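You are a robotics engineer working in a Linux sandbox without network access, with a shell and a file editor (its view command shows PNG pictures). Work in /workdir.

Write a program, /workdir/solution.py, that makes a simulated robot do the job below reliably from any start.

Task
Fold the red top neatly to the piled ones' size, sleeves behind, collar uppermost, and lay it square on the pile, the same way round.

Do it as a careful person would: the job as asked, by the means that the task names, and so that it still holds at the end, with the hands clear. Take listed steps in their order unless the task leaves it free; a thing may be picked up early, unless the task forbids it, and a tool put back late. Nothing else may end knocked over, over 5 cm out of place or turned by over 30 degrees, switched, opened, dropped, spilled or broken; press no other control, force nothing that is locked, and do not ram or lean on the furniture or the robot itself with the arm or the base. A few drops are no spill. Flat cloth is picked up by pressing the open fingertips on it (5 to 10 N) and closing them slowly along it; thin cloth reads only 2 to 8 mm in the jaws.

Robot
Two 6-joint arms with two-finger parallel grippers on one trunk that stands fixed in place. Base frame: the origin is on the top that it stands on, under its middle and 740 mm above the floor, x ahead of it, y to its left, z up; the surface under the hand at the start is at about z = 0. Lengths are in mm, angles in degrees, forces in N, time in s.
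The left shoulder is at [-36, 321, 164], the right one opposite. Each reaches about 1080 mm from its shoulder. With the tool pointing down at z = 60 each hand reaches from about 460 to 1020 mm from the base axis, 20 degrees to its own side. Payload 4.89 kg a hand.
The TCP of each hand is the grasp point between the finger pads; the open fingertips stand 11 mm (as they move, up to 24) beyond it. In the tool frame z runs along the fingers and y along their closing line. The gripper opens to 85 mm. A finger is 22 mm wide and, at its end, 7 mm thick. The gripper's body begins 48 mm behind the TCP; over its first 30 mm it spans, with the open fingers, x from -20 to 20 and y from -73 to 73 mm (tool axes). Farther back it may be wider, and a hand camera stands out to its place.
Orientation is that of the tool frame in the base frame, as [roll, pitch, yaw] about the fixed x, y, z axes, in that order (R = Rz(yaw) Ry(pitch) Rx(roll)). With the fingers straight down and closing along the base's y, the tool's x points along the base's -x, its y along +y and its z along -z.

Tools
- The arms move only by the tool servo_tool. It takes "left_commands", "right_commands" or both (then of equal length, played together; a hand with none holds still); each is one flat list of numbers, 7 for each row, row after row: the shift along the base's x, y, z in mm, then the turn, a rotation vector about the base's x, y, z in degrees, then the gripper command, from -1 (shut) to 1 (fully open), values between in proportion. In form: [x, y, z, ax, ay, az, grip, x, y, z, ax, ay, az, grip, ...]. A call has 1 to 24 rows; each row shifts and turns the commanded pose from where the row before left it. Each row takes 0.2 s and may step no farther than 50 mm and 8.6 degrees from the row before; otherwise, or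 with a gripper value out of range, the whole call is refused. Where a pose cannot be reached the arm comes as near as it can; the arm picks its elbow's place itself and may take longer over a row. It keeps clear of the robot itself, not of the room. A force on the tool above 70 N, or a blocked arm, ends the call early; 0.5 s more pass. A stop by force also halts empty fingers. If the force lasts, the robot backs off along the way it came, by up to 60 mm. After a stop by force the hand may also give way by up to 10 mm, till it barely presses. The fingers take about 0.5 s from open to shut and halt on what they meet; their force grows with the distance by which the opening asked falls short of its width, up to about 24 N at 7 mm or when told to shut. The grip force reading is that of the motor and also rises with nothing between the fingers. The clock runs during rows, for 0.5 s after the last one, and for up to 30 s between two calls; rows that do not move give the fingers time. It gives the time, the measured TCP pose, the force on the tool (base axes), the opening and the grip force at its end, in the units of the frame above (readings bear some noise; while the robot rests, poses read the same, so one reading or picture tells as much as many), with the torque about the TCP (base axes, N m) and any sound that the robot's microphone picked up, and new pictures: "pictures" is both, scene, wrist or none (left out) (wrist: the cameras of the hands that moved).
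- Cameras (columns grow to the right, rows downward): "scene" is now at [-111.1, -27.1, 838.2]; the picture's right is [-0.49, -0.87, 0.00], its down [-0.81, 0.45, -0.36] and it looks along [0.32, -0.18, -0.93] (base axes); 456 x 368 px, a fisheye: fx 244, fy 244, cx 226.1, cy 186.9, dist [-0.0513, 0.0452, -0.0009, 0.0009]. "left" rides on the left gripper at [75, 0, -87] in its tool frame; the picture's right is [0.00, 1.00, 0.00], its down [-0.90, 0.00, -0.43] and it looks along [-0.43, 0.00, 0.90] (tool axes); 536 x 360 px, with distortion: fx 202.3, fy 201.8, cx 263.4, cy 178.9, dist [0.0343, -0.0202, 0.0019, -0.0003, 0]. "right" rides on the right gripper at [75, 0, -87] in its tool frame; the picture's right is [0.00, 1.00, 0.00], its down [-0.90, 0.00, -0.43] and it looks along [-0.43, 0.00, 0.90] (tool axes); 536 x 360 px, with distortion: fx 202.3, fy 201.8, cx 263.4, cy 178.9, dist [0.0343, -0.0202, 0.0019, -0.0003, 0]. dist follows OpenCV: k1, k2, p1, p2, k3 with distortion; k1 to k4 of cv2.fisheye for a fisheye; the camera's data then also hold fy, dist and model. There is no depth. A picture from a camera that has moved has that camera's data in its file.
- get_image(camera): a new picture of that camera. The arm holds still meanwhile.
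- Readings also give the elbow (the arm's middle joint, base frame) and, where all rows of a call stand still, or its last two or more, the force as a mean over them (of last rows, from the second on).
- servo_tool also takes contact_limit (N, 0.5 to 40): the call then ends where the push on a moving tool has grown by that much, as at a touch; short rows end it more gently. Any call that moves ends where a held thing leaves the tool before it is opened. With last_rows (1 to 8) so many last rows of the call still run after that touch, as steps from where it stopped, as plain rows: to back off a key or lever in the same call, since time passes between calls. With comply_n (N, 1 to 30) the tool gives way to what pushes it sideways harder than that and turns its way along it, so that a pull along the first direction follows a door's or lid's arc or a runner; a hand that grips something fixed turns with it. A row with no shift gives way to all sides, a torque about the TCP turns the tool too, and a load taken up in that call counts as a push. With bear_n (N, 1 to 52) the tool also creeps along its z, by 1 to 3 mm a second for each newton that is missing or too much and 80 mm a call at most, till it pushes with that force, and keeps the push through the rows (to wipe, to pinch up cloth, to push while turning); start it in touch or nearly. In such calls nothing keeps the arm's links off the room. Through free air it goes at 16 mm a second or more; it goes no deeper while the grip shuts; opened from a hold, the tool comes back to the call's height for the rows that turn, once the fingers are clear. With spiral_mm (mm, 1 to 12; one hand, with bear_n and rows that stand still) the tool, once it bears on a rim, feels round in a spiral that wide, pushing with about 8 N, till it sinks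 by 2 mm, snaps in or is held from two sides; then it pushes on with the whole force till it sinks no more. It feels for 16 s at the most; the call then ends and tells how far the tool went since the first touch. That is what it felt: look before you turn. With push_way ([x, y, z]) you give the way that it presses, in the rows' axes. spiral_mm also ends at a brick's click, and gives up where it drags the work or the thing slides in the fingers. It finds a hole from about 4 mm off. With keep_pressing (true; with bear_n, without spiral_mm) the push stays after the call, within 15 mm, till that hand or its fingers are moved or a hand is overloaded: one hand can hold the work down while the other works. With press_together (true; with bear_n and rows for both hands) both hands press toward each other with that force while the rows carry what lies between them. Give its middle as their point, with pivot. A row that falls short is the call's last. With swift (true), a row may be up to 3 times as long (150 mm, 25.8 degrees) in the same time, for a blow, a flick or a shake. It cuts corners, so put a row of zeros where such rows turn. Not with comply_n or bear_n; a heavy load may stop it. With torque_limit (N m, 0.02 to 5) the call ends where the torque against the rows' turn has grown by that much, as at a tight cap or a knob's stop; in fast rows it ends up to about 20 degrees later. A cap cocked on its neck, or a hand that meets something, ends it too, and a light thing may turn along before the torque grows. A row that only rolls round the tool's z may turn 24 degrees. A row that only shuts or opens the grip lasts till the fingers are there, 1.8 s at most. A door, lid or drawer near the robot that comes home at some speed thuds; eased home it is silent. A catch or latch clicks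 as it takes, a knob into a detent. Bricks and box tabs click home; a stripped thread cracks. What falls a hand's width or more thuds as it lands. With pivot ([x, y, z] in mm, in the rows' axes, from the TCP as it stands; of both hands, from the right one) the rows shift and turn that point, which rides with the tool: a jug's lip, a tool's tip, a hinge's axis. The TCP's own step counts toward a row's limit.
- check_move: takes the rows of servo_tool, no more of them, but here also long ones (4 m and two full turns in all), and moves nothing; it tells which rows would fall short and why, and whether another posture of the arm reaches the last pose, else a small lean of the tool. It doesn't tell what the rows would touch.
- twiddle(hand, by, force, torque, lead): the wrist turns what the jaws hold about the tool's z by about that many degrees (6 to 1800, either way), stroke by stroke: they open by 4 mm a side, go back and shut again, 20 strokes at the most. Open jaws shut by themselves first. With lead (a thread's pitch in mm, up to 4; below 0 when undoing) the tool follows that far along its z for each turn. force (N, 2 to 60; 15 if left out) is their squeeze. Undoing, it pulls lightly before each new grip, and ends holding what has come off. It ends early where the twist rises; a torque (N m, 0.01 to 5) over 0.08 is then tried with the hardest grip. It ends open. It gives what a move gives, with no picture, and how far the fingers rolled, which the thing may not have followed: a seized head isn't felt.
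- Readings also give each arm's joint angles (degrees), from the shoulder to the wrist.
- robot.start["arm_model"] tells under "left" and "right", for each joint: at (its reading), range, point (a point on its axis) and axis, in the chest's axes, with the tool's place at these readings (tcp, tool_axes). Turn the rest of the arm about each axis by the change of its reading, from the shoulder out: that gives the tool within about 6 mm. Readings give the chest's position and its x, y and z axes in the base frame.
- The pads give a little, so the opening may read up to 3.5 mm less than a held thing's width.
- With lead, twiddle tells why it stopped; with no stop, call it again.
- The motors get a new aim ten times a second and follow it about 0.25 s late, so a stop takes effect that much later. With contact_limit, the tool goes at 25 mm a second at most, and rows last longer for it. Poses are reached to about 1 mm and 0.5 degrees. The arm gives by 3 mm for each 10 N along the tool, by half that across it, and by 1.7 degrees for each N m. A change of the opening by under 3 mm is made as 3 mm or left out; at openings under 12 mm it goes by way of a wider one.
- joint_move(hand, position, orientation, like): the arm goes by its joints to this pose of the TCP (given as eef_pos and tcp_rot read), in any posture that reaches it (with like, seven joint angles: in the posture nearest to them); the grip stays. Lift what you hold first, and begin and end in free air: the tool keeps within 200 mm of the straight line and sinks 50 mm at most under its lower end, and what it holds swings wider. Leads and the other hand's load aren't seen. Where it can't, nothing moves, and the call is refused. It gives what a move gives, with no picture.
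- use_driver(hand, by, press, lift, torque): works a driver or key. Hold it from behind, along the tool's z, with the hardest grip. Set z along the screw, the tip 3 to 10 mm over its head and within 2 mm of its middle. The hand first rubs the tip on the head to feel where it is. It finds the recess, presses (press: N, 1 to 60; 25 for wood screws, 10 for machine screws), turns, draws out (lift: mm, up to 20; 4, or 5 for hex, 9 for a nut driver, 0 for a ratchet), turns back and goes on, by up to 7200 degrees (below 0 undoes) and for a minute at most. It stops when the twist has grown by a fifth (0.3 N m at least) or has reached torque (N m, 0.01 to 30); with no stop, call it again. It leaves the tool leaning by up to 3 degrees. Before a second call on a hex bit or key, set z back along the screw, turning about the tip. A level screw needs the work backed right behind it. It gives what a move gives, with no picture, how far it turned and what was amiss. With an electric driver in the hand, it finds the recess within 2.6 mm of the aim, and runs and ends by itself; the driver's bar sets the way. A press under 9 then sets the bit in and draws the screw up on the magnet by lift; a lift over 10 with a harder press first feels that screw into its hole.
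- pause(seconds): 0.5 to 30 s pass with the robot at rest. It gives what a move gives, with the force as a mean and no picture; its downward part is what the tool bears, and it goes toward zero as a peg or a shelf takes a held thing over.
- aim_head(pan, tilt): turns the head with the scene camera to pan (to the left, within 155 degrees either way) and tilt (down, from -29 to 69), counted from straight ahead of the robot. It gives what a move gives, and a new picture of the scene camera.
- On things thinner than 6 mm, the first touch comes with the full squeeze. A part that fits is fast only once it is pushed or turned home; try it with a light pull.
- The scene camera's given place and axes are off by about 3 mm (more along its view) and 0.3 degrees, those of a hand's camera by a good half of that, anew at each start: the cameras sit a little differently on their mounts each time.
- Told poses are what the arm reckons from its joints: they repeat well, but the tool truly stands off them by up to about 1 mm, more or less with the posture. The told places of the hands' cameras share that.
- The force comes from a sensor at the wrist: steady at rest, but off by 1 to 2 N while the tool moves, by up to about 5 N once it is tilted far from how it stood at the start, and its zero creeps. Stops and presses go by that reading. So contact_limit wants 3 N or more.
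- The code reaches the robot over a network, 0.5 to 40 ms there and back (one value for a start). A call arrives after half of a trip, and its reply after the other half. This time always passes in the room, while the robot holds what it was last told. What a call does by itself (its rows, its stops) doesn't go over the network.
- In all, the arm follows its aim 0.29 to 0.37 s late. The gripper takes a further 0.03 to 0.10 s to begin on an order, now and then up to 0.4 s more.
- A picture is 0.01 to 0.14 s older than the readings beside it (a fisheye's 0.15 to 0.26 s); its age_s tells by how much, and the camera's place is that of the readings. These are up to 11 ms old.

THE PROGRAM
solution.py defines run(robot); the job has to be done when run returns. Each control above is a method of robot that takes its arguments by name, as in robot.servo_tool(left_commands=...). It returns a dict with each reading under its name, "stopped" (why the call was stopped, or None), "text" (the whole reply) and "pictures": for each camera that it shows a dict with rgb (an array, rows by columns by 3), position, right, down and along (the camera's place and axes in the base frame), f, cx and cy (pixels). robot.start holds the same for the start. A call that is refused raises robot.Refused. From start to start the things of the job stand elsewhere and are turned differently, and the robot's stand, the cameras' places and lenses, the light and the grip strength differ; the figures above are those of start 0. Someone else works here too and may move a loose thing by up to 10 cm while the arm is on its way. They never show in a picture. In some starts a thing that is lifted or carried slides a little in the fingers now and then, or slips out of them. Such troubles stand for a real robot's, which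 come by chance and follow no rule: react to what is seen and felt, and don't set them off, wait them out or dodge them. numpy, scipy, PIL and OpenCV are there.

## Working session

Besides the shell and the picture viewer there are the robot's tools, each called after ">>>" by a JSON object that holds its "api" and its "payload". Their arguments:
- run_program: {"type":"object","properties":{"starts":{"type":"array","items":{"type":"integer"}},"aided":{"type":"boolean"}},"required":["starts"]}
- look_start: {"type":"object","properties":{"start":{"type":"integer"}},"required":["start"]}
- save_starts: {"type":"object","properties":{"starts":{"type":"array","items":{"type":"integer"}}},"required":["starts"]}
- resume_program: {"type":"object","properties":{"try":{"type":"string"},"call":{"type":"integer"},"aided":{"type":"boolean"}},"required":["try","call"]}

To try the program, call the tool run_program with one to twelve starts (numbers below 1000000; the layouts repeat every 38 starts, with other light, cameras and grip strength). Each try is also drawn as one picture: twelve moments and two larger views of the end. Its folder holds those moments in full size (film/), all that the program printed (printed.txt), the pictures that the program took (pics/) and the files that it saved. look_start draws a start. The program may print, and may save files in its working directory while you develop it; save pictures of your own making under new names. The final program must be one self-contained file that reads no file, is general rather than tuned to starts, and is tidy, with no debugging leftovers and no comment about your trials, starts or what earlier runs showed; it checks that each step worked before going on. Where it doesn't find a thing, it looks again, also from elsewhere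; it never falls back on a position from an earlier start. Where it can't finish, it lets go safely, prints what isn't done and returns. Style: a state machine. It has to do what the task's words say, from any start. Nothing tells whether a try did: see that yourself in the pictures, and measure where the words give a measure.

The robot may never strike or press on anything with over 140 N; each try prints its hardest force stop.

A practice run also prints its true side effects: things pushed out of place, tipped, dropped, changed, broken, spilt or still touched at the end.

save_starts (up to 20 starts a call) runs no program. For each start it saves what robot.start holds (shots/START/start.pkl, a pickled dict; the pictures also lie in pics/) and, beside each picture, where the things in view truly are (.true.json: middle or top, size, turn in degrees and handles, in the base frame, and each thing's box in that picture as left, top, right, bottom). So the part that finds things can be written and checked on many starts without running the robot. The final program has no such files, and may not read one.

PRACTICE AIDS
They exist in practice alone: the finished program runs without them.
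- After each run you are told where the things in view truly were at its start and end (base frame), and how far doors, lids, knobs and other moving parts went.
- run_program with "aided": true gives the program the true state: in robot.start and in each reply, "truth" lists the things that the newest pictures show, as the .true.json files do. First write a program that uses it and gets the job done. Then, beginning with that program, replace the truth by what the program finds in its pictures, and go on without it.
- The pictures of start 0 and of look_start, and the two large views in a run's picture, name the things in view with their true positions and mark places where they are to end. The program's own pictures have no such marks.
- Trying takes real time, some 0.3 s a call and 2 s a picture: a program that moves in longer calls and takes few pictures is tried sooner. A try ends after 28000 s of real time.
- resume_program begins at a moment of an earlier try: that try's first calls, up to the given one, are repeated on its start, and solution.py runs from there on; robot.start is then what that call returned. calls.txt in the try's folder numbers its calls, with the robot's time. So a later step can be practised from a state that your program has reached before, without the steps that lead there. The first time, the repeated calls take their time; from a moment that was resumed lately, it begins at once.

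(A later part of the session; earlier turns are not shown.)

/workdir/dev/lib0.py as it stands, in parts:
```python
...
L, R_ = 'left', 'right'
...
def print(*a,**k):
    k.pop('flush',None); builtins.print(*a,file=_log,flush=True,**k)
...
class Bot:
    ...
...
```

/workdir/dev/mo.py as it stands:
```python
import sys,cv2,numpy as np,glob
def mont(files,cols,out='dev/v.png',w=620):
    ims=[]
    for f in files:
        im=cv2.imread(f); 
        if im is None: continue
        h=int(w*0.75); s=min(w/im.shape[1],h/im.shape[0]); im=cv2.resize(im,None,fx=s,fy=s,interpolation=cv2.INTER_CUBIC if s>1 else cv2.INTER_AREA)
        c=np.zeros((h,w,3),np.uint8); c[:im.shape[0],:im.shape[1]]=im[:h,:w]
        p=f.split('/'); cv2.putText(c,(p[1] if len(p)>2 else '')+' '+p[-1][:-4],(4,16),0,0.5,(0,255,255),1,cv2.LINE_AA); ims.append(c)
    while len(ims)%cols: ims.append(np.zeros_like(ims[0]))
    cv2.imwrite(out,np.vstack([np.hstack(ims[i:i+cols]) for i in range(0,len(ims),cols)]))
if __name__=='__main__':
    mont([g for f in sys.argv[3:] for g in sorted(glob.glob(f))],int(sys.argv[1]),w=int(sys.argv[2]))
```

View /workdir/dev/v2.png

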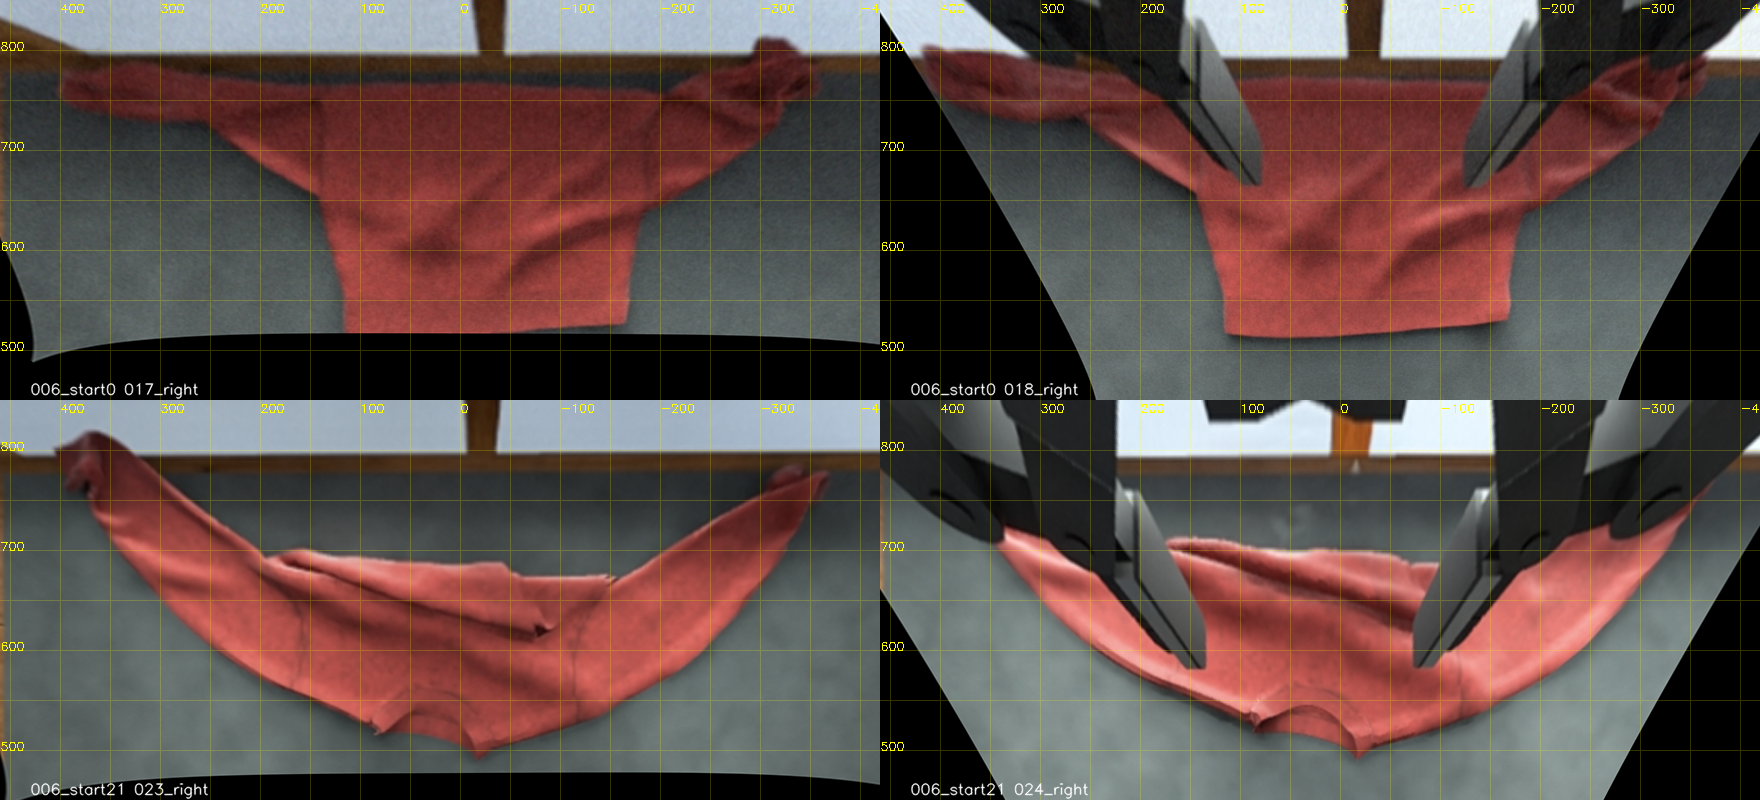

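View /workdir/dev/v.png

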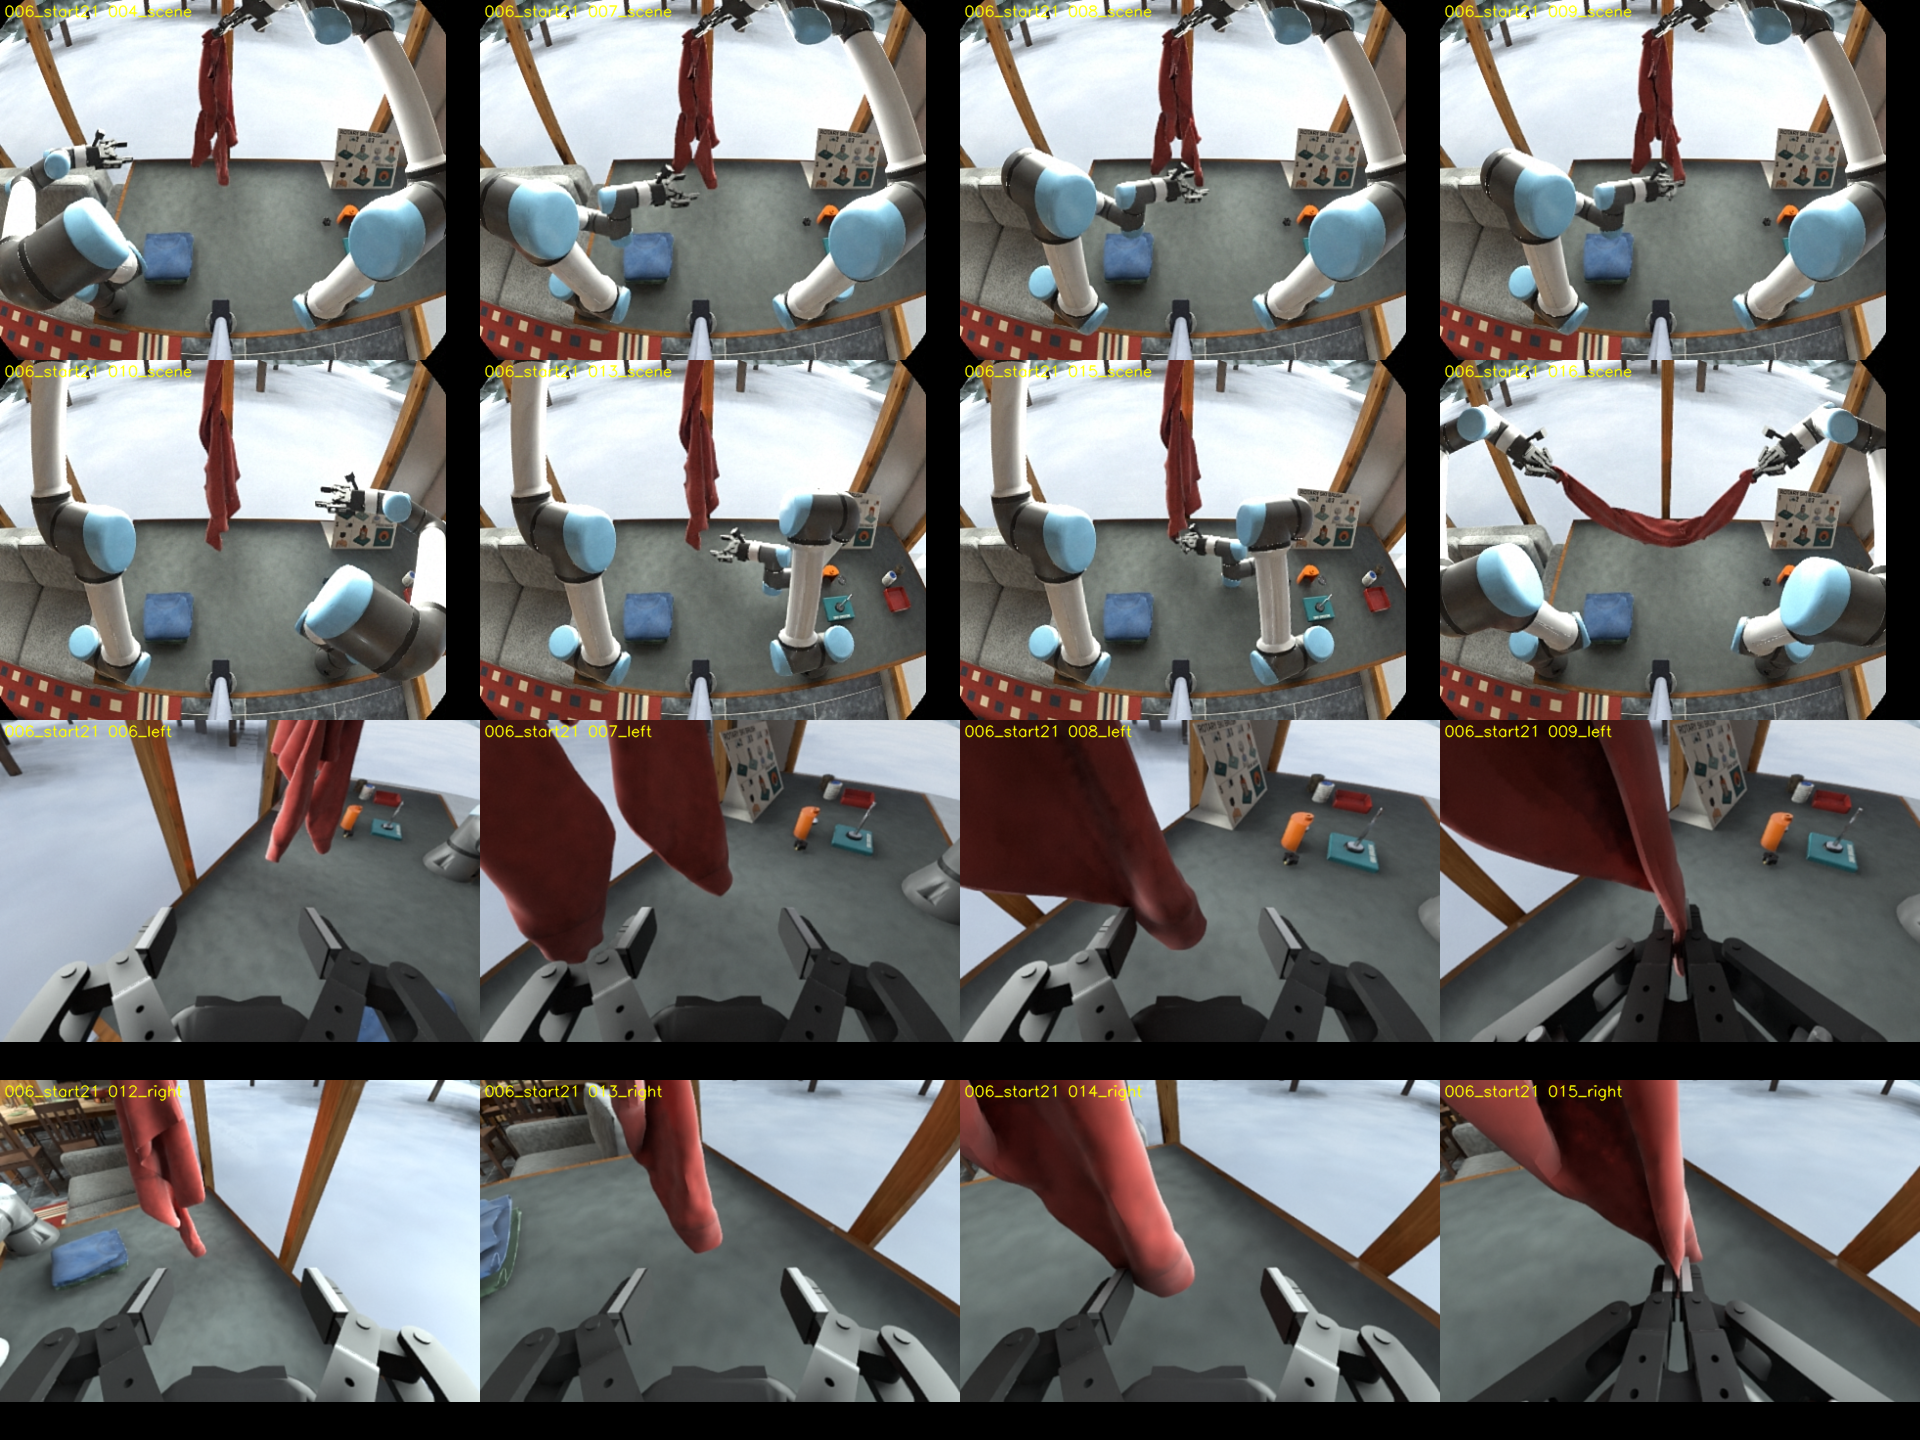

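```bash
cd /workdir && cat >> dev/lib0.py <<'EOF'
def ax(h): return np.array([np.cos(np.radians(h)),np.sin(np.radians(h)),0.])
Z=np.array([0,0,1.])
def pinch(b,g,w=45,press=1.5,above=70,n=4):
    """g: hand -> (xy, R). fingertip centre goes to xy on the table"""
    def tcp(h,w,dz):
        xy,R=g[h]; z=R.apply([0,0,1]); x=R.apply([1,0,0])
        return np.array([xy[0],xy[1],dz+11*abs(x[2])])-z*tip(w)
    b.go({h:(tcp(h,w,above),g[h][1],w) for h in g},tag='above')
    b.go({**{h:(tcp(h,w,12),None,w) for h in g}},{**{h:(tcp(h,w,-press+2),None,w) for h in g},'n':2},
         {**{h:(tcp(h,0,-press+2)+[0,0,-.3],None,0) for h in g},'n':n},{**{h:(tcp(h,0,3),None,0) for h in g},'n':2},tag='pinch')
def variant():
    for i in range(99):
        try: os.mkdir('/workdir/dev/var/%d'%i); return i
        except FileExistsError: pass
EOF
cat > dev/e3.py <<'EOF'
def run(robot):
    b=Bot(robot); s=start_no(); print(os.getcwd())
    try: print('variant',variant())
    except Exception as e: print(e)
    if s==21:
        b.go(dict(right=((520,-150,200),down(90,25,-90),45),left=((540,250,200),down(-90,25,90),45)))
        pinch(b,{L:((547,124),down(-90+15,25,90)),R_:((519,-64),down(90-18,25,-90))})
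        c=np.array([450,-20,0.]); n=ax(90)
        def H(c,z,half,tw,pit=0):
            P=Rot.from_rotvec(np.radians(pit)*ax(90))
            return dict(left=(c+n*half+Z*z,P*down(-90+tw,25,90),None),right=(c-n*half+Z*z,P*down(90-tw,25,-90),None))
        b.go(H(c+[130,30,0],250,95,0),H(c,500,95,0),dict(n=2),tag='lift')
        b.go(H(c,500,95,90),tag='90')
        b.go(H(c,500,92,135),tag='135')
        b.go(H(c,500,88,175),tag='175')
        b.go(H(c+[-80,0,0],440,88,175),dict(n=2),{**H(c+[300,0,0],40,88,175,35),'step':30},tag='land')
        b.go(dict(left=(b.p[L]+Z*.5,None,22),right=(b.p[R_]+Z*.5,None,22),n=3),{h:(b.p[h]-b.R[h].apply([0,0,80]),None,22) for h in (L,R_)},tag='let go')
        b.go(dict(left=((500,400,350),down(0),85),right=((600,-30,320),down(0),85)),tag='look')
    if s==0:
        b.go(dict(right=((600,-250,200),down(60,25,-90),45),left=((600,250,200),down(-60,25,90),45)))
        pinch(b,{L:((686,178),down(-90+36,25,90)),R_:((667,-212),down(90-33,25,-90))})
        c=np.array([450,-20,0.]); n=ax(90)
        def H(c,z,half,tw,pit=0):
            P=Rot.from_rotvec(np.radians(pit)*ax(90))
            return dict(left=(c+n*half+Z*z,P*down(-90+tw,25,90),None),right=(c-n*half+Z*z,P*down(90-tw,25,-90),None))
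        b.go(H(c+[200,0,0],250,180,20),H(c,500,175,0),dict(n=2),tag='lift')
        b.go(H(c,500,185,0),tag='wide')
        b.go(H(c+[-60,-20,0],390,180,0),dict(n=2),{**H(c+[270,-20,0],35,180,0,35),'step':30},tag='land')
        b.go(dict(left=(b.p[L]+Z*.5,None,22),right=(b.p[R_]+Z*.5,None,22),n=3),{h:(b.p[h]-b.R[h].apply([0,0,80]),None,22) for h in (L,R_)},tag='let go')
        b.go(dict(left=((500,400,350),down(0),85),right=((600,-30,320),down(0),85)),tag='look')
EOF
mkdir -p dev/var; cat dev/lib0.py dev/e3.py > solution.py
```

```text
(no output)
```

>>> {"api": "resume_program", "payload": {"try": "runs/006_start21", "call": 24, "aided": true}}

```text
start 21: the program ran to its end; ended at 97 s after 10 calls; force stops 0; side effects: none; picture: runs/007_start21/film.png
truly, at the start (base frame, mm): red thermal top middle [193.0, -160.0, 27.0], its own corners (two of the hem, then the upper outer ends) [[141.0, -79.0, 2.0], [282.0, -260.0, 4.0], [205.0, -211.0, 1.0], [177.0, -153.0, 1.0]], the middle of its top edge [283.0, -164.0, 2.0], 16% lying open; dust guard middle [412.0, -560.0, 46.0], turned -90.0 degrees; star knob middle [400.0, -460.0, 12.0], turned -90.0 degrees; clamp disc middle [400.0, -660.0, 6.0], turned -90.0 degrees; brush stand middle [260.0, -590.0, 66.0], turned -90.0 degrees; leaflet middle [688.0, -750.0, 133.0], turned -90.0 degrees; folded blue thermal top middle [251.0, 195.0, 39.0], turned -82.0 degrees
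truly, at the end (base frame, mm): red thermal top middle [552.0, -19.0, 11.0], its own corners (two of the hem, then the upper outer ends) [[407.0, -113.0, 3.0], [437.0, 83.0, 2.0], [703.0, 68.0, 20.0], [692.0, -107.0, 15.0]], the middle of its top edge [740.0, -22.0, 2.0], 46% lying open; folded blue thermal top middle [251.0, 195.0, 39.0], turned -82.0 degrees
```

>>> {"api": "resume_program", "payload": {"try": "runs/006_start0", "call": 18, "aided": true}}

```text
start 0: the program ran to its end; ended at 83 s after 8 calls; force stops 0; side effects: none; picture: runs/008_start0/film.png
truly, at the start (base frame, mm): red thermal top middle [183.0, -75.0, 27.0], its own corners (two of the hem, then the upper outer ends) [[136.0, 9.0, 2.0], [264.0, -181.0, 4.0], [191.0, -127.0, 1.0], [167.0, -67.0, 1.0]], the middle of its top edge [272.0, -85.0, 2.0], 16% lying open; dust guard middle [412.0, -560.0, 46.0], turned -90.0 degrees; clamp disc middle [400.0, -660.0, 6.0], turned -90.0 degrees; leaflet middle [688.0, -750.0, 133.0], turned -90.0 degrees; star knob middle [400.0, -460.0, 12.0], turned -90.0 degrees; brush stand middle [260.0, -590.0, 66.0], turned -90.0 degrees; folded blue thermal top middle [266.0, 172.0, 39.0], turned -80.0 degrees; folded green thermal top middle [248.0, 186.0, 13.0], turned -83.0 degrees; new brush drum middle [370.0, -950.0, 35.0], turned -90.0 degrees
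truly, at the end (base frame, mm): red thermal top middle [607.0, -51.0, 11.0], its own corners (two of the hem, then the upper outer ends) [[470.0, 130.0, 7.0], [453.0, -228.0, 5.0], [663.0, -200.0, 28.0], [645.0, 101.0, 17.0]], the middle of its top edge [571.0, -56.0, 15.0], 46% lying open; folded blue thermal top middle [266.0, 172.0, 39.0], turned -80.0 degrees
```

```bash
cd /workdir; for d in runs/00[789]*; do echo $d; stat -c %y $d/solution.py $d/log.txt; grep -v "^     T" $d/log.txt | cut -c1-260;  ls $d/pics/*scene.png | xargs -n1 basename | tr '\n' ' '; done
```

```text
runs/007_start21
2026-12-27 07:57:44.817246610 +0000
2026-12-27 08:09:50.582492629 +0000
/workdir/runs/007_start21
variant 0
#1  real 7 t=59.3 ([539.5, 249.9, 201.1], [-0.8, -0.9, 0.0], 46.8, 'j1', -7.9) ([520.1, -149.0, 199.8], [0.3, 0.9, 0.8], 46.4, 'j1', 4.5) ['hardest press of base, trunk or arm so far: 46 N']
#2 above real 11 t=60.8 ([546.1, 133.3, 95.2], [-0.8, -0.2, -0.3], 46.8, 'j1', 6.0) ([519.7, -72.0, 94.1], [0.4, 0.7, 0.9], 46.4, 'j1', 13.4) ['hardest press of base, trunk or arm so far: 46 N']
#3 pinch real 104 t=74.5 ([546.3, 134.0, 30.3], [-0.7, -0.2, 0.2], 2.9, 'j1', 5.8) ([519.8, -72.9, 29.1], [0.7, 0.8, 1.5], 2.5, 'j1', 13.1) ['hardest press of base, trunk or arm so far: 46 N']
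#4 lift real 143 t=77.8 ([448.9, 75.6, 500.6], [-0.5, -1.2, -1.5], 2.9, 'j1', 15.0) ([450.1, -114.5, 500.2], [0.5, 1.1, 0.0], 2.2, 'j1', 9.9) ['hardest press of base, trunk or arm so far: 46 N']
#5 90 real 168 t=80.8 ([448.8, 75.4, 500.5], [-0.9, -1.0, -0.9], 2.5, 'j1', 14.9) ([450.2, -114.4, 499.7], [0.2, 0.8, 0.2], 2.2, 'j1', 9.9) ['hardest press of base, trunk or arm so far: 46 N']
#6 135 real 185 t=82.7 ([448.7, 72.9, 500.5], [-0.5, -0.4, -0.9], 2.5, 'j1', 15.3) ([450.3, -110.8, 499.9], [0.5, 0.7, 0.6], 2.2, 'j1', 10.3) ['hardest press of base, trunk or arm so far: 46 N']
#7 175 real 200 t=84.4 ([448.7, 68.2, 500.4], [-0.4, -0.5, -0.6], 2.5, 'j1', 15.8) ([450.2, -106.9, 499.7], [0.7, 0.6, 0.3], 2.2, 'j1', 10.6) ['hardest press of base, trunk or arm so far: 46 N']
#8 land real 261 t=90.0 ([748.7, 68.7, 39.7], [-1.8, -1.0, -0.5], 2.5, 'j1', 7.9) ([749.7, -107.4, 38.8], [0.7, 0.4, -0.1], 2.2, 'j1', 5.2) ['hardest press of base, trunk or arm so far: 46 N']
#9 let go real 300 t=93.5 ([773.7, 98.6, 97.5], [-1.4, -1.1, -1.3], 22.0, 'j1', 5.7) ([783.8, -135.6, 92.5], [1.6, 0.9, -0.8], 21.6, 'j1', 3.2) ['the left wrist leant on something, up to 83 N', 'hardest press of base, trunk or arm so far: 128 N', 'stops so far
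#10 look real 306 t=96.8 ([499.4, 399.5, 348.8], [-0.1, 0.0, -1.3], 85.3, 'j1', -15.0) ([599.7, -29.9, 320.3], [0.4, -0.7, 0.2], 85.3, 'j1', 24.2) ['the right wrist leant on something, up to 15 N', 'hardest press of base, trunk or arm so far: 128 N', 'stops so
033_scene.png 034_scene.png 035_scene.png 036_scene.png 037_scene.png 038_scene.png 039_scene.png 040_scene.png 041_scene.png 042_scene.png 043_scene.png runs/008_start0
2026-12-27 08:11:23.441886466 +0000
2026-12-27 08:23:20.818522242 +0000
/workdir/runs/008_start0
variant 1
#1  real 8 t=44.0 ([599.1, 249.7, 199.4], [0.2, 0.6, 0.9], 44.6, 'j1', -7.1) ([599.7, -250.1, 199.9], [0.2, 1.1, 0.0], 44.6, 'j1', -7.1) []
#2 above real 12 t=45.5 ([685.0, 187.0, 92.8], [0.4, 0.1, 1.0], 44.6, 'j1', -0.4) ([666.9, -220.8, 94.3], [0.1, 1.1, 0.5], 44.6, 'j1', -3.4) []
#3 pinch real 201 t=67.8 ([685.9, 187.6, 28.0], [-0.1, -0.4, 2.1], 2.2, 'j1', -0.4) ([667.2, -222.6, 29.7], [0.8, 1.1, 0.3], 3.2, 'j1', -3.6) []
#4 lift real 237 t=71.3 ([448.4, 154.8, 499.6], [0.2, 0.4, 0.6], 2.2, 'j1', 4.0) ([449.3, -195.1, 500.7], [0.8, 1.4, -1.0], 3.2, 'j1', -1.7) []
#5 wide real 248 t=72.2 ([448.7, 164.3, 499.0], [0.7, -0.7, 0.8], 2.2, 'j1', 2.6) ([449.3, -204.7, 500.3], [0.4, 1.5, -0.5], 3.2, 'j1', -3.1) []
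#6 land real 294 t=77.4 ([718.5, 139.9, 33.7], [-0.1, 1.6, 1.4], 2.2, 'j1', 3.1) ([719.4, -220.2, 35.1], [0.2, 1.9, 1.2], 3.2, 'j1', -2.6) []
#7 let go real 313 t=79.9 ([760.5, 173.8, 93.4], [0.6, 1.6, 1.7], 22.3, 'j1', 0.6) ([760.5, -254.1, 94.0], [0.5, 1.8, 0.9], 22.3, 'j1', -4.8) []
#8 look real 319 t=83.1 ([498.1, 400.5, 348.5], [0.8, -0.5, 0.8], 85.3, 'j1', -15.2) ([599.1, -30.4, 320.3], [0.1, -0.2, -0.4], 85.0, 'j1', 24.2) []
025_scene.png 026_scene.png 027_scene.png 028_scene.png 029_scene.png 030_scene.png 031_scene.png 032_scene.png 033_scene.png 
```

```bash
cd /workdir; grep "#9" runs/007_start21/log.txt | cut -c200-600; cat runs/007_start21/calls.txt | tail -11 | tr '\n' ';'; python3 dev/mo.py 4 480 runs/007_start21/pics/0{37,38,39,40,41,42}_scene.png runs/007_start21/pics/043_right.png runs/007_start21/pics/040_left.png runs/008_start0/pics/0{29,30,31}_scene.png runs/008_start0/pics/033_right.png
```

```text
est press of base, trunk or arm so far: 128 N', 'stops so far: 1', 'stopped in row 5 (right hand): the arm was blocked (hand on something outside); the commanded pose is now the measured one']
24 54.0 s servo_tool;25 59.3 s servo_tool;26 60.8 s servo_tool;27 74.5 s servo_tool;28 77.8 s servo_tool;29 80.8 s servo_tool;30 82.7 s servo_tool;31 84.4 s servo_tool;32 90.0 s servo_tool;33 93.5 s servo_tool;34 96.8 s servo_tool;
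```

View /workdir/dev/v.png

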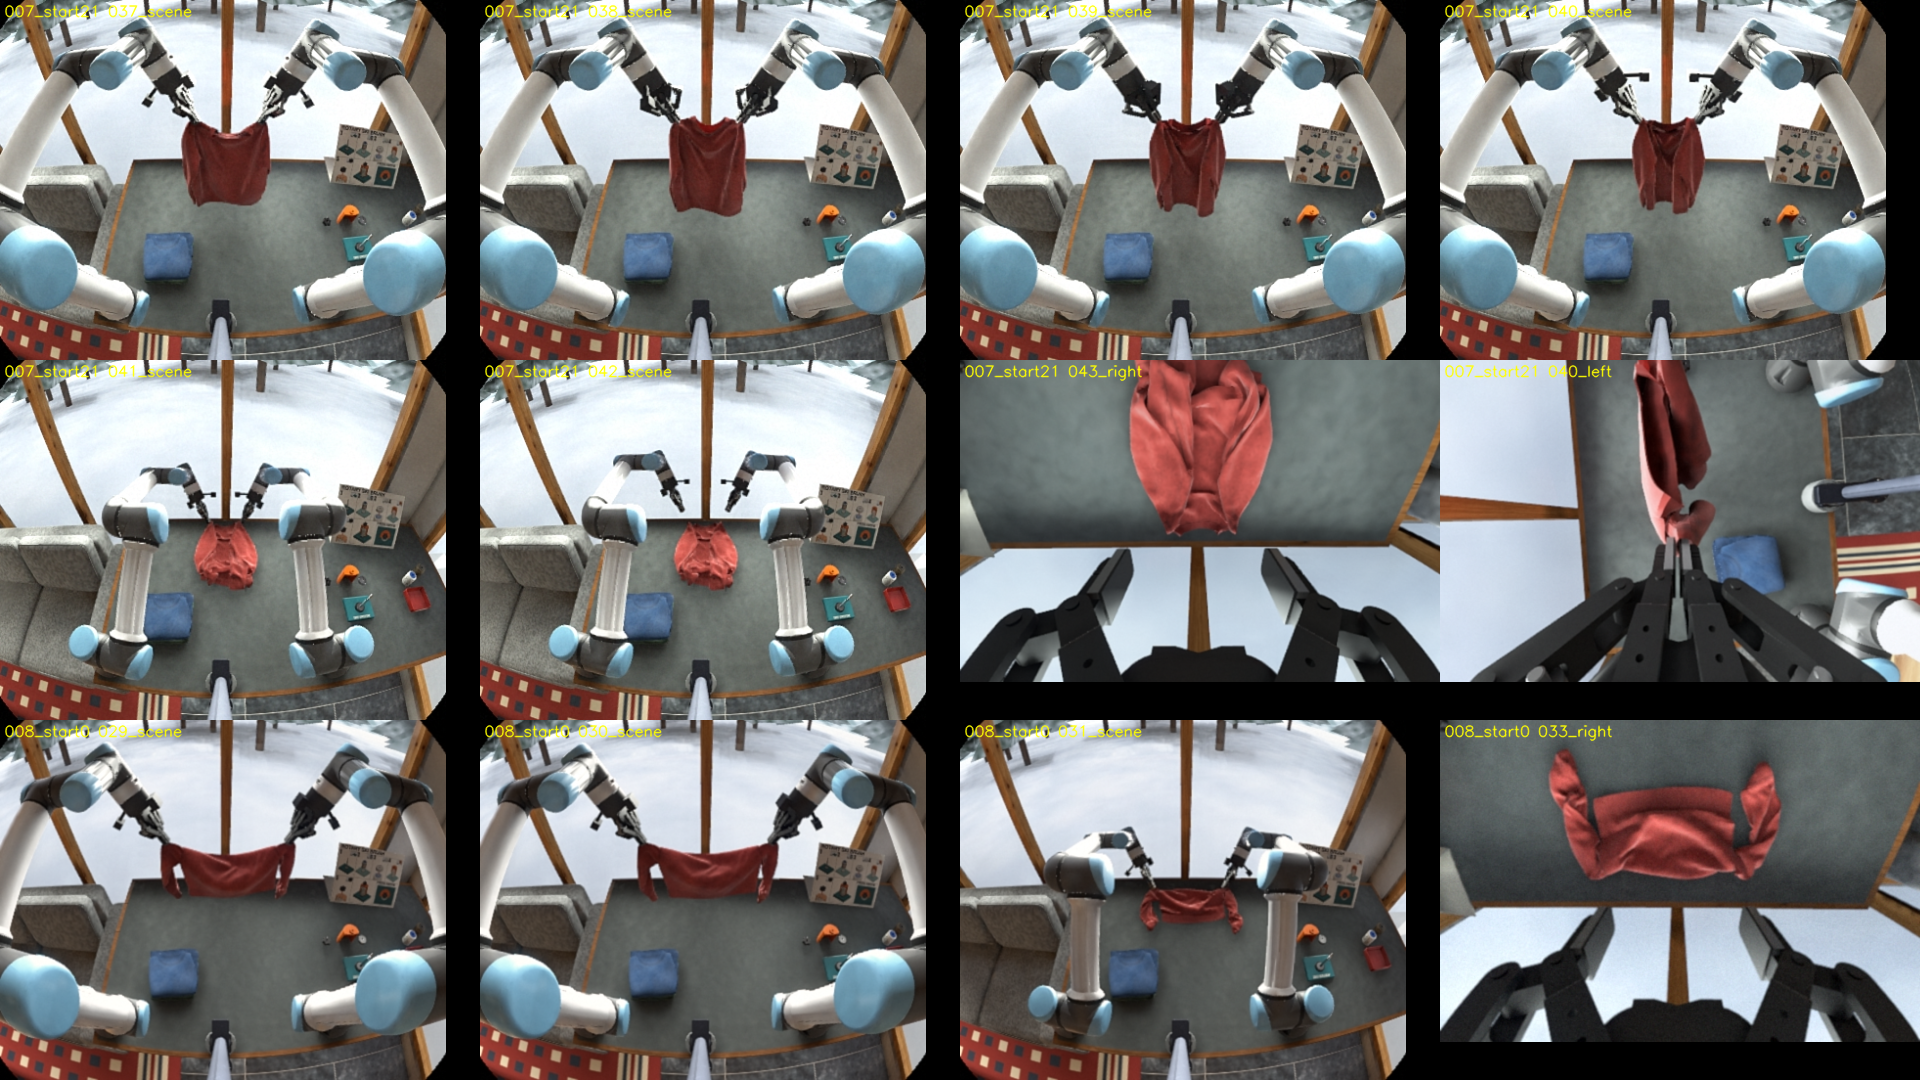

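```bash
cd /workdir; ls dev runs; cat dev/lib0.py; cat dev/geo.py dev/tv.py dev/mo.py
```

```text
dev:
e1.py
e2.py
e3.py
geo.py
lib0.py
m0.png
m12.png
m24.png
m36.png
mo.py
mont.py
st.py
tops.png
tops.py
tv.py
v.png
v2.png
var

runs:
002_start1
004_start1
005_start19
005_start24
005_start5
005_start8
006_start0
006_start1
006_start11
006_start16
006_start18
006_start2
006_start21
006_start32
006_start5
006_start8
007_start21
008_start0
import numpy as np, time, os, json, re
from scipy.spatial.transform import Rotation as Rot
L, R_ = 'left', 'right'
import builtins
_log=open('log.txt','a')
def print(*a,**k):
    k.pop('flush',None); builtins.print(*a,file=_log,flush=True,**k)
def unit(v):
    v=np.asarray(v,float); return v/np.linalg.norm(v)
def down(yaw, lean=0.0, toward=0.0):
    """yaw 0: closing along y, camera on the -x side. lean: wrist leans toward that heading."""
    t=np.radians(toward)
    return Rot.from_rotvec(np.radians(lean)*np.array([-np.sin(t),np.cos(t),0]))*Rot.from_euler('z', yaw, degrees=True) * Rot.from_euler('y', 180, degrees=True)
def frame(z,x):
    z=unit(z); x=unit(np.asarray(x,float)-z*np.dot(x,z)); return Rot.from_matrix(np.stack([x,np.cross(z,x),z],1))
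def side(hd,pitch):
    h,p=np.radians([hd,pitch]); return frame((np.cos(h)*np.cos(p),np.sin(h)*np.cos(p),-np.sin(p)),(np.cos(h)*np.sin(p),np.sin(h)*np.sin(p),np.cos(p)))
def tip(w): return 24.3-57.5+np.sqrt(57.5**2-(w/2-5)**2)
def G(w): return w/42.5-1
class Bot:
    def __init__(s, robot):
        s.r = robot; s.last = robot.start; s.w = {L: 85., R_: 85.}; s.t0=time.time(); s.p={}; s.R={}; s.n=0
        for h in (L,R_):
            s.sync(h)
            if s.last[h+'_width']<80: s.w[h]=0 if s.last[h+'_grip_force']>10 else s.last[h+'_width']
        s.truth=robot.start.get('truth')
    def sync(s,h):
        s.p[h]=np.array(s.last[h + '_eef_pos'], float); s.R[h]=Rot.from_euler('xyz', s.last[h + '_tcp_rot'], degrees=True)
    def red(s):
        for t in s.truth:
            if 'own_corners' in t: return t
    def note(s,r,tag=''):
        s.n+=1
        if 'time_s' in r and 'left_eef_pos' in r: s.last=r
        r0=s.last
        ex=[l for l in r['text'].split('\n') if not re.match(r'(time_s|left_|right_|chest|head|(left|right) joints)',l)]
        print('#%d %s real %.0f t=%.1f'%(s.n,tag,time.time()-s.t0,r0['time_s']),*[(r0[h+'_eef_pos'],r0[h+'_wrist_force'],r0[h+'_width'],'j1',r0[h+'_joint angles'][0]) for h in (L,R_)],ex,flush=True)
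        if r.get('truth'):
            s.truth=r['truth']; t=s.red()
            if t: print('     T',t['own_corners'],'neck',t['neck'],'c',t['centre'],t['lies_open'],t['top_z'],flush=True)
        return r
    def rows(s, steps, step=48):
        """steps: list of dict(left=(p,R,w), right=..., n=min rows)"""
        out={L:[],R_:[]}; used=set()
        for st in steps:
            n=st.get('n',1); d={}
            for h in (L,R_):
                p,R,w=st.get(h,(None,None,None))
                if h in st: used.add(h)
                dp=np.zeros(3) if p is None else np.array(p,float)-s.p[h]
                dr=np.zeros(3) if R is None else (R*s.R[h].inv()).as_rotvec(degrees=True)
                d[h]=(dp,dr,s.w[h],s.w[h] if w is None else w)
                sp=st.get('step',step)
                n=max(n,int(np.ceil(np.linalg.norm(dp)/sp)),int(np.ceil(np.linalg.norm(dr)/(8.4*max(1,sp/48)))))
            for h,(dp,dr,w0,w1) in d.items():
                for i in range(n): out[h].append([*(dp/n),*(dr/n),G(w0+(w1-w0)*(i+1)/n)])
                s.p[h]=s.p[h]+dp; s.R[h]=Rot.from_rotvec(dr,degrees=True)*s.R[h]; s.w[h]=w1
        return {h:out[h] for h in used}
    def go(s,*steps,step=48,pictures='both',tag='',**kw):
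        rows=s.rows(steps,step); n=len(next(iter(rows.values())))
        if max(st.get('step',step) for st in steps)>50: kw['swift']=True
        for i in range(0,n,24):
            a={h+'_commands':[float(v) for r in rows[h][i:i+24] for v in r] for h in rows}
            if pictures: a['pictures']=pictures
            r=s.note(s.r.servo_tool(**a,**kw),tag)
            if r['stopped']:
                for h in rows: s.sync(h)
                return r
        for h in rows:
            e=np.linalg.norm(s.p[h]-r[h+'_eef_pos'])
            if e>12: print('   SHORT',h,s.p[h],r[h+'_eef_pos']); s.sync(h)
        return r
    def check(s,*steps):
        keep=(dict(s.p),dict(s.R),dict(s.w))
        a={}
        for st in steps:
            for h in (L,R_):
                if not any(h in q for q in steps): continue
                p,R,w=st.get(h,(None,None,None))
                dp=np.zeros(3) if p is None else np.array(p,float)-s.p[h]
                dr=np.zeros(3) if R is None else (R*s.R[h].inv()).as_rotvec(degrees=True)
                if w is not None: s.w[h]=w
                s.p[h]=s.p[h]+dp; s.R[h]=Rot.from_rotvec(dr,degrees=True)*s.R[h]
                a.setdefault(h+'_commands',[]).extend([*map(float,dp),*map(float,dr),G(s.w[h])])
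        s.p,s.R,s.w=keep
        s.n+=1
        return s.r.check_move(**a)
    def pic(s,c): return s.note(s.r.get_image(camera=c),'pic '+c)
    def head(s,pan,tilt): return s.note(s.r.aim_head(pan=pan,tilt=tilt),'head')
def start_no(): return int(re.search(r'start(\d+)',os.getcwd()).group(1))
def ax(h): return np.array([np.cos(np.radians(h)),np.sin(np.radians(h)),0.])
Z=np.array([0,0,1.])
def pinch(b,g,w=45,press=1.5,above=70,n=4):
    """g: hand -> (xy, R). fingertip centre goes to xy on the table"""
    def tcp(h,w,dz):
        xy,R=g[h]; z=R.apply([0,0,1]); x=R.apply([1,0,0])
        return np.array([xy[0],xy[1],dz+11*abs(x[2])])-z*tip(w)
    b.go({h:(tcp(h,w,above),g[h][1],w) for h in g},tag='above')
    b.go({**{h:(tcp(h,w,12),None,w) for h in g}},{**{h:(tcp(h,w,-press+2),None,w) for h in g},'n':2},
         {**{h:(tcp(h,0,-press+2)+[0,0,-.3],None,0) for h in g},'n':n},{**{h:(tcp(h,0,3),None,0) for h in g},'n':2},tag='pinch')
def variant():
    for i in range(99):
        try: os.mkdir('/workdir/dev/var/%d'%i); return i
        except FileExistsError: pass
import numpy as np, cv2, json, pickle
def project(cam, P):
    P=np.asarray(P,float); d=P-np.asarray(cam['position'],float)
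    x=d@np.asarray(cam['right']); y=d@np.asarray(cam['down']); z=d@np.asarray(cam['along'])
    k=np.asarray(cam['dist'],float)
    if cam['model']=='fisheye':
        r=np.hypot(x,y)+1e-9; th=np.arctan2(r,z); t2=th*th
        td=th*(1+t2*(k[0]+t2*(k[1]+t2*(k[2]+t2*k[3]))))
        u=td*x/r; v=td*y/r; ok=th<1.3
    else:
        zz=np.maximum(z,1e-3); a=x/zz; b=y/zz; r2=np.minimum(a*a+b*b,9)
        s=1+r2*(k[0]+r2*(k[1]+r2*k[4]))
        u=a*s+2*k[2]*a*b+k[3]*(r2+2*a*a); v=b*s+k[2]*(r2+2*b*b)+2*k[3]*a*b
        ok=(z>1)&(r2<3.3)
    U=cam['cx']+cam['f']*u; V=cam['cy']+cam['fy']*v
    return np.stack([np.where(ok,U,-1e3),np.where(ok,V,-1e3)],-1)
def top(cam,x0,x1,y0,y1,res,z=0,interp=cv2.INTER_CUBIC):
    xs=np.arange(x1,x0,-res); ys=np.arange(y1,y0,-res)
    X,Y=np.meshgrid(xs,ys,indexing='ij')
    uv=project(cam,np.stack([X,Y,np.full_like(X,z)],-1)).astype(np.float32)
    return cv2.remap(cam['rgb'],uv[...,0],uv[...,1],interp)
def load(png):
    c=json.load(open(png[:-4]+'.json')); c['rgb']=cv2.imread(png)[:,:,::-1].copy(); return c
import sys; sys.path.insert(0,'dev')
from geo import *
def tv(f,x0,x1,y0,y1,res,z=3,grid=50):
    c=load(f); im=top(c,x0,x1,y0,y1,res,z=z)[:,:,::-1].copy(); o=im.copy()
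    for v in range(int(np.ceil(x0/grid))*grid,int(x1),grid): cv2.line(o,(0,int((x1-v)/res)),(9999,int((x1-v)/res)),(0,255,255))
    for v in range(int(np.ceil(y0/grid))*grid,int(y1),grid): cv2.line(o,(int((y1-v)/res),0),(int((y1-v)/res),9999),(0,255,255))
    im=cv2.addWeighted(im,.8,o,.2,0)
    for v in range(int(np.ceil(x0/100))*100,int(x1),100): cv2.putText(im,str(v),(0,int((x1-v)/res)),0,.4,(0,255,255))
    for v in range(int(np.ceil(y0/100))*100,int(y1),100): cv2.putText(im,str(v),(int((y1-v)/res),12),0,.4,(0,255,255))
    p=f.split('/'); cv2.putText(im,p[1]+' '+p[-1][:-4],(30,im.shape[0]-6),0,.5,(255,255,255),1,cv2.LINE_AA)
    return im
def grid(ims,cols,out='dev/v.png'):
    while len(ims)%cols: ims.append(np.zeros_like(ims[0]))
    cv2.imwrite(out,np.vstack([np.hstack(ims[i:i+cols]) for i in range(0,len(ims),cols)]))
if __name__=='__main__':
    grid([tv(f,450.,850.,-420.,460.,1.0) for f in ['runs/006_start0/pics/017_right.png','runs/006_start0/pics/018_right.png','runs/006_start21/pics/023_right.png','runs/006_start21/pics/024_right.png']],2)
import sys,cv2,numpy as np,glob
def mont(files,cols,out='dev/v.png',w=620):
    ims=[]
    for f in files:
        im=cv2.imread(f); 
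        if im is None: continue
        h=int(w*0.75); s=min(w/im.shape[1],h/im.shape[0]); im=cv2.resize(im,None,fx=s,fy=s,interpolation=cv2.INTER_CUBIC if s>1 else cv2.INTER_AREA)
        c=np.zeros((h,w,3),np.uint8); c[:im.shape[0],:im.shape[1]]=im[:h,:w]
        p=f.split('/'); cv2.putText(c,(p[1] if len(p)>2 else '')+' '+p[-1][:-4],(4,16),0,0.5,(0,255,255),1,cv2.LINE_AA); ims.append(c)
    while len(ims)%cols: ims.append(np.zeros_like(ims[0]))
    cv2.imwrite(out,np.vstack([np.hstack(ims[i:i+cols]) for i in range(0,len(ims),cols)]))
if __name__=='__main__':
    mont([g for f in sys.argv[3:] for g in sorted(glob.glob(f))],int(sys.argv[1]),w=int(sys.argv[2]))
```

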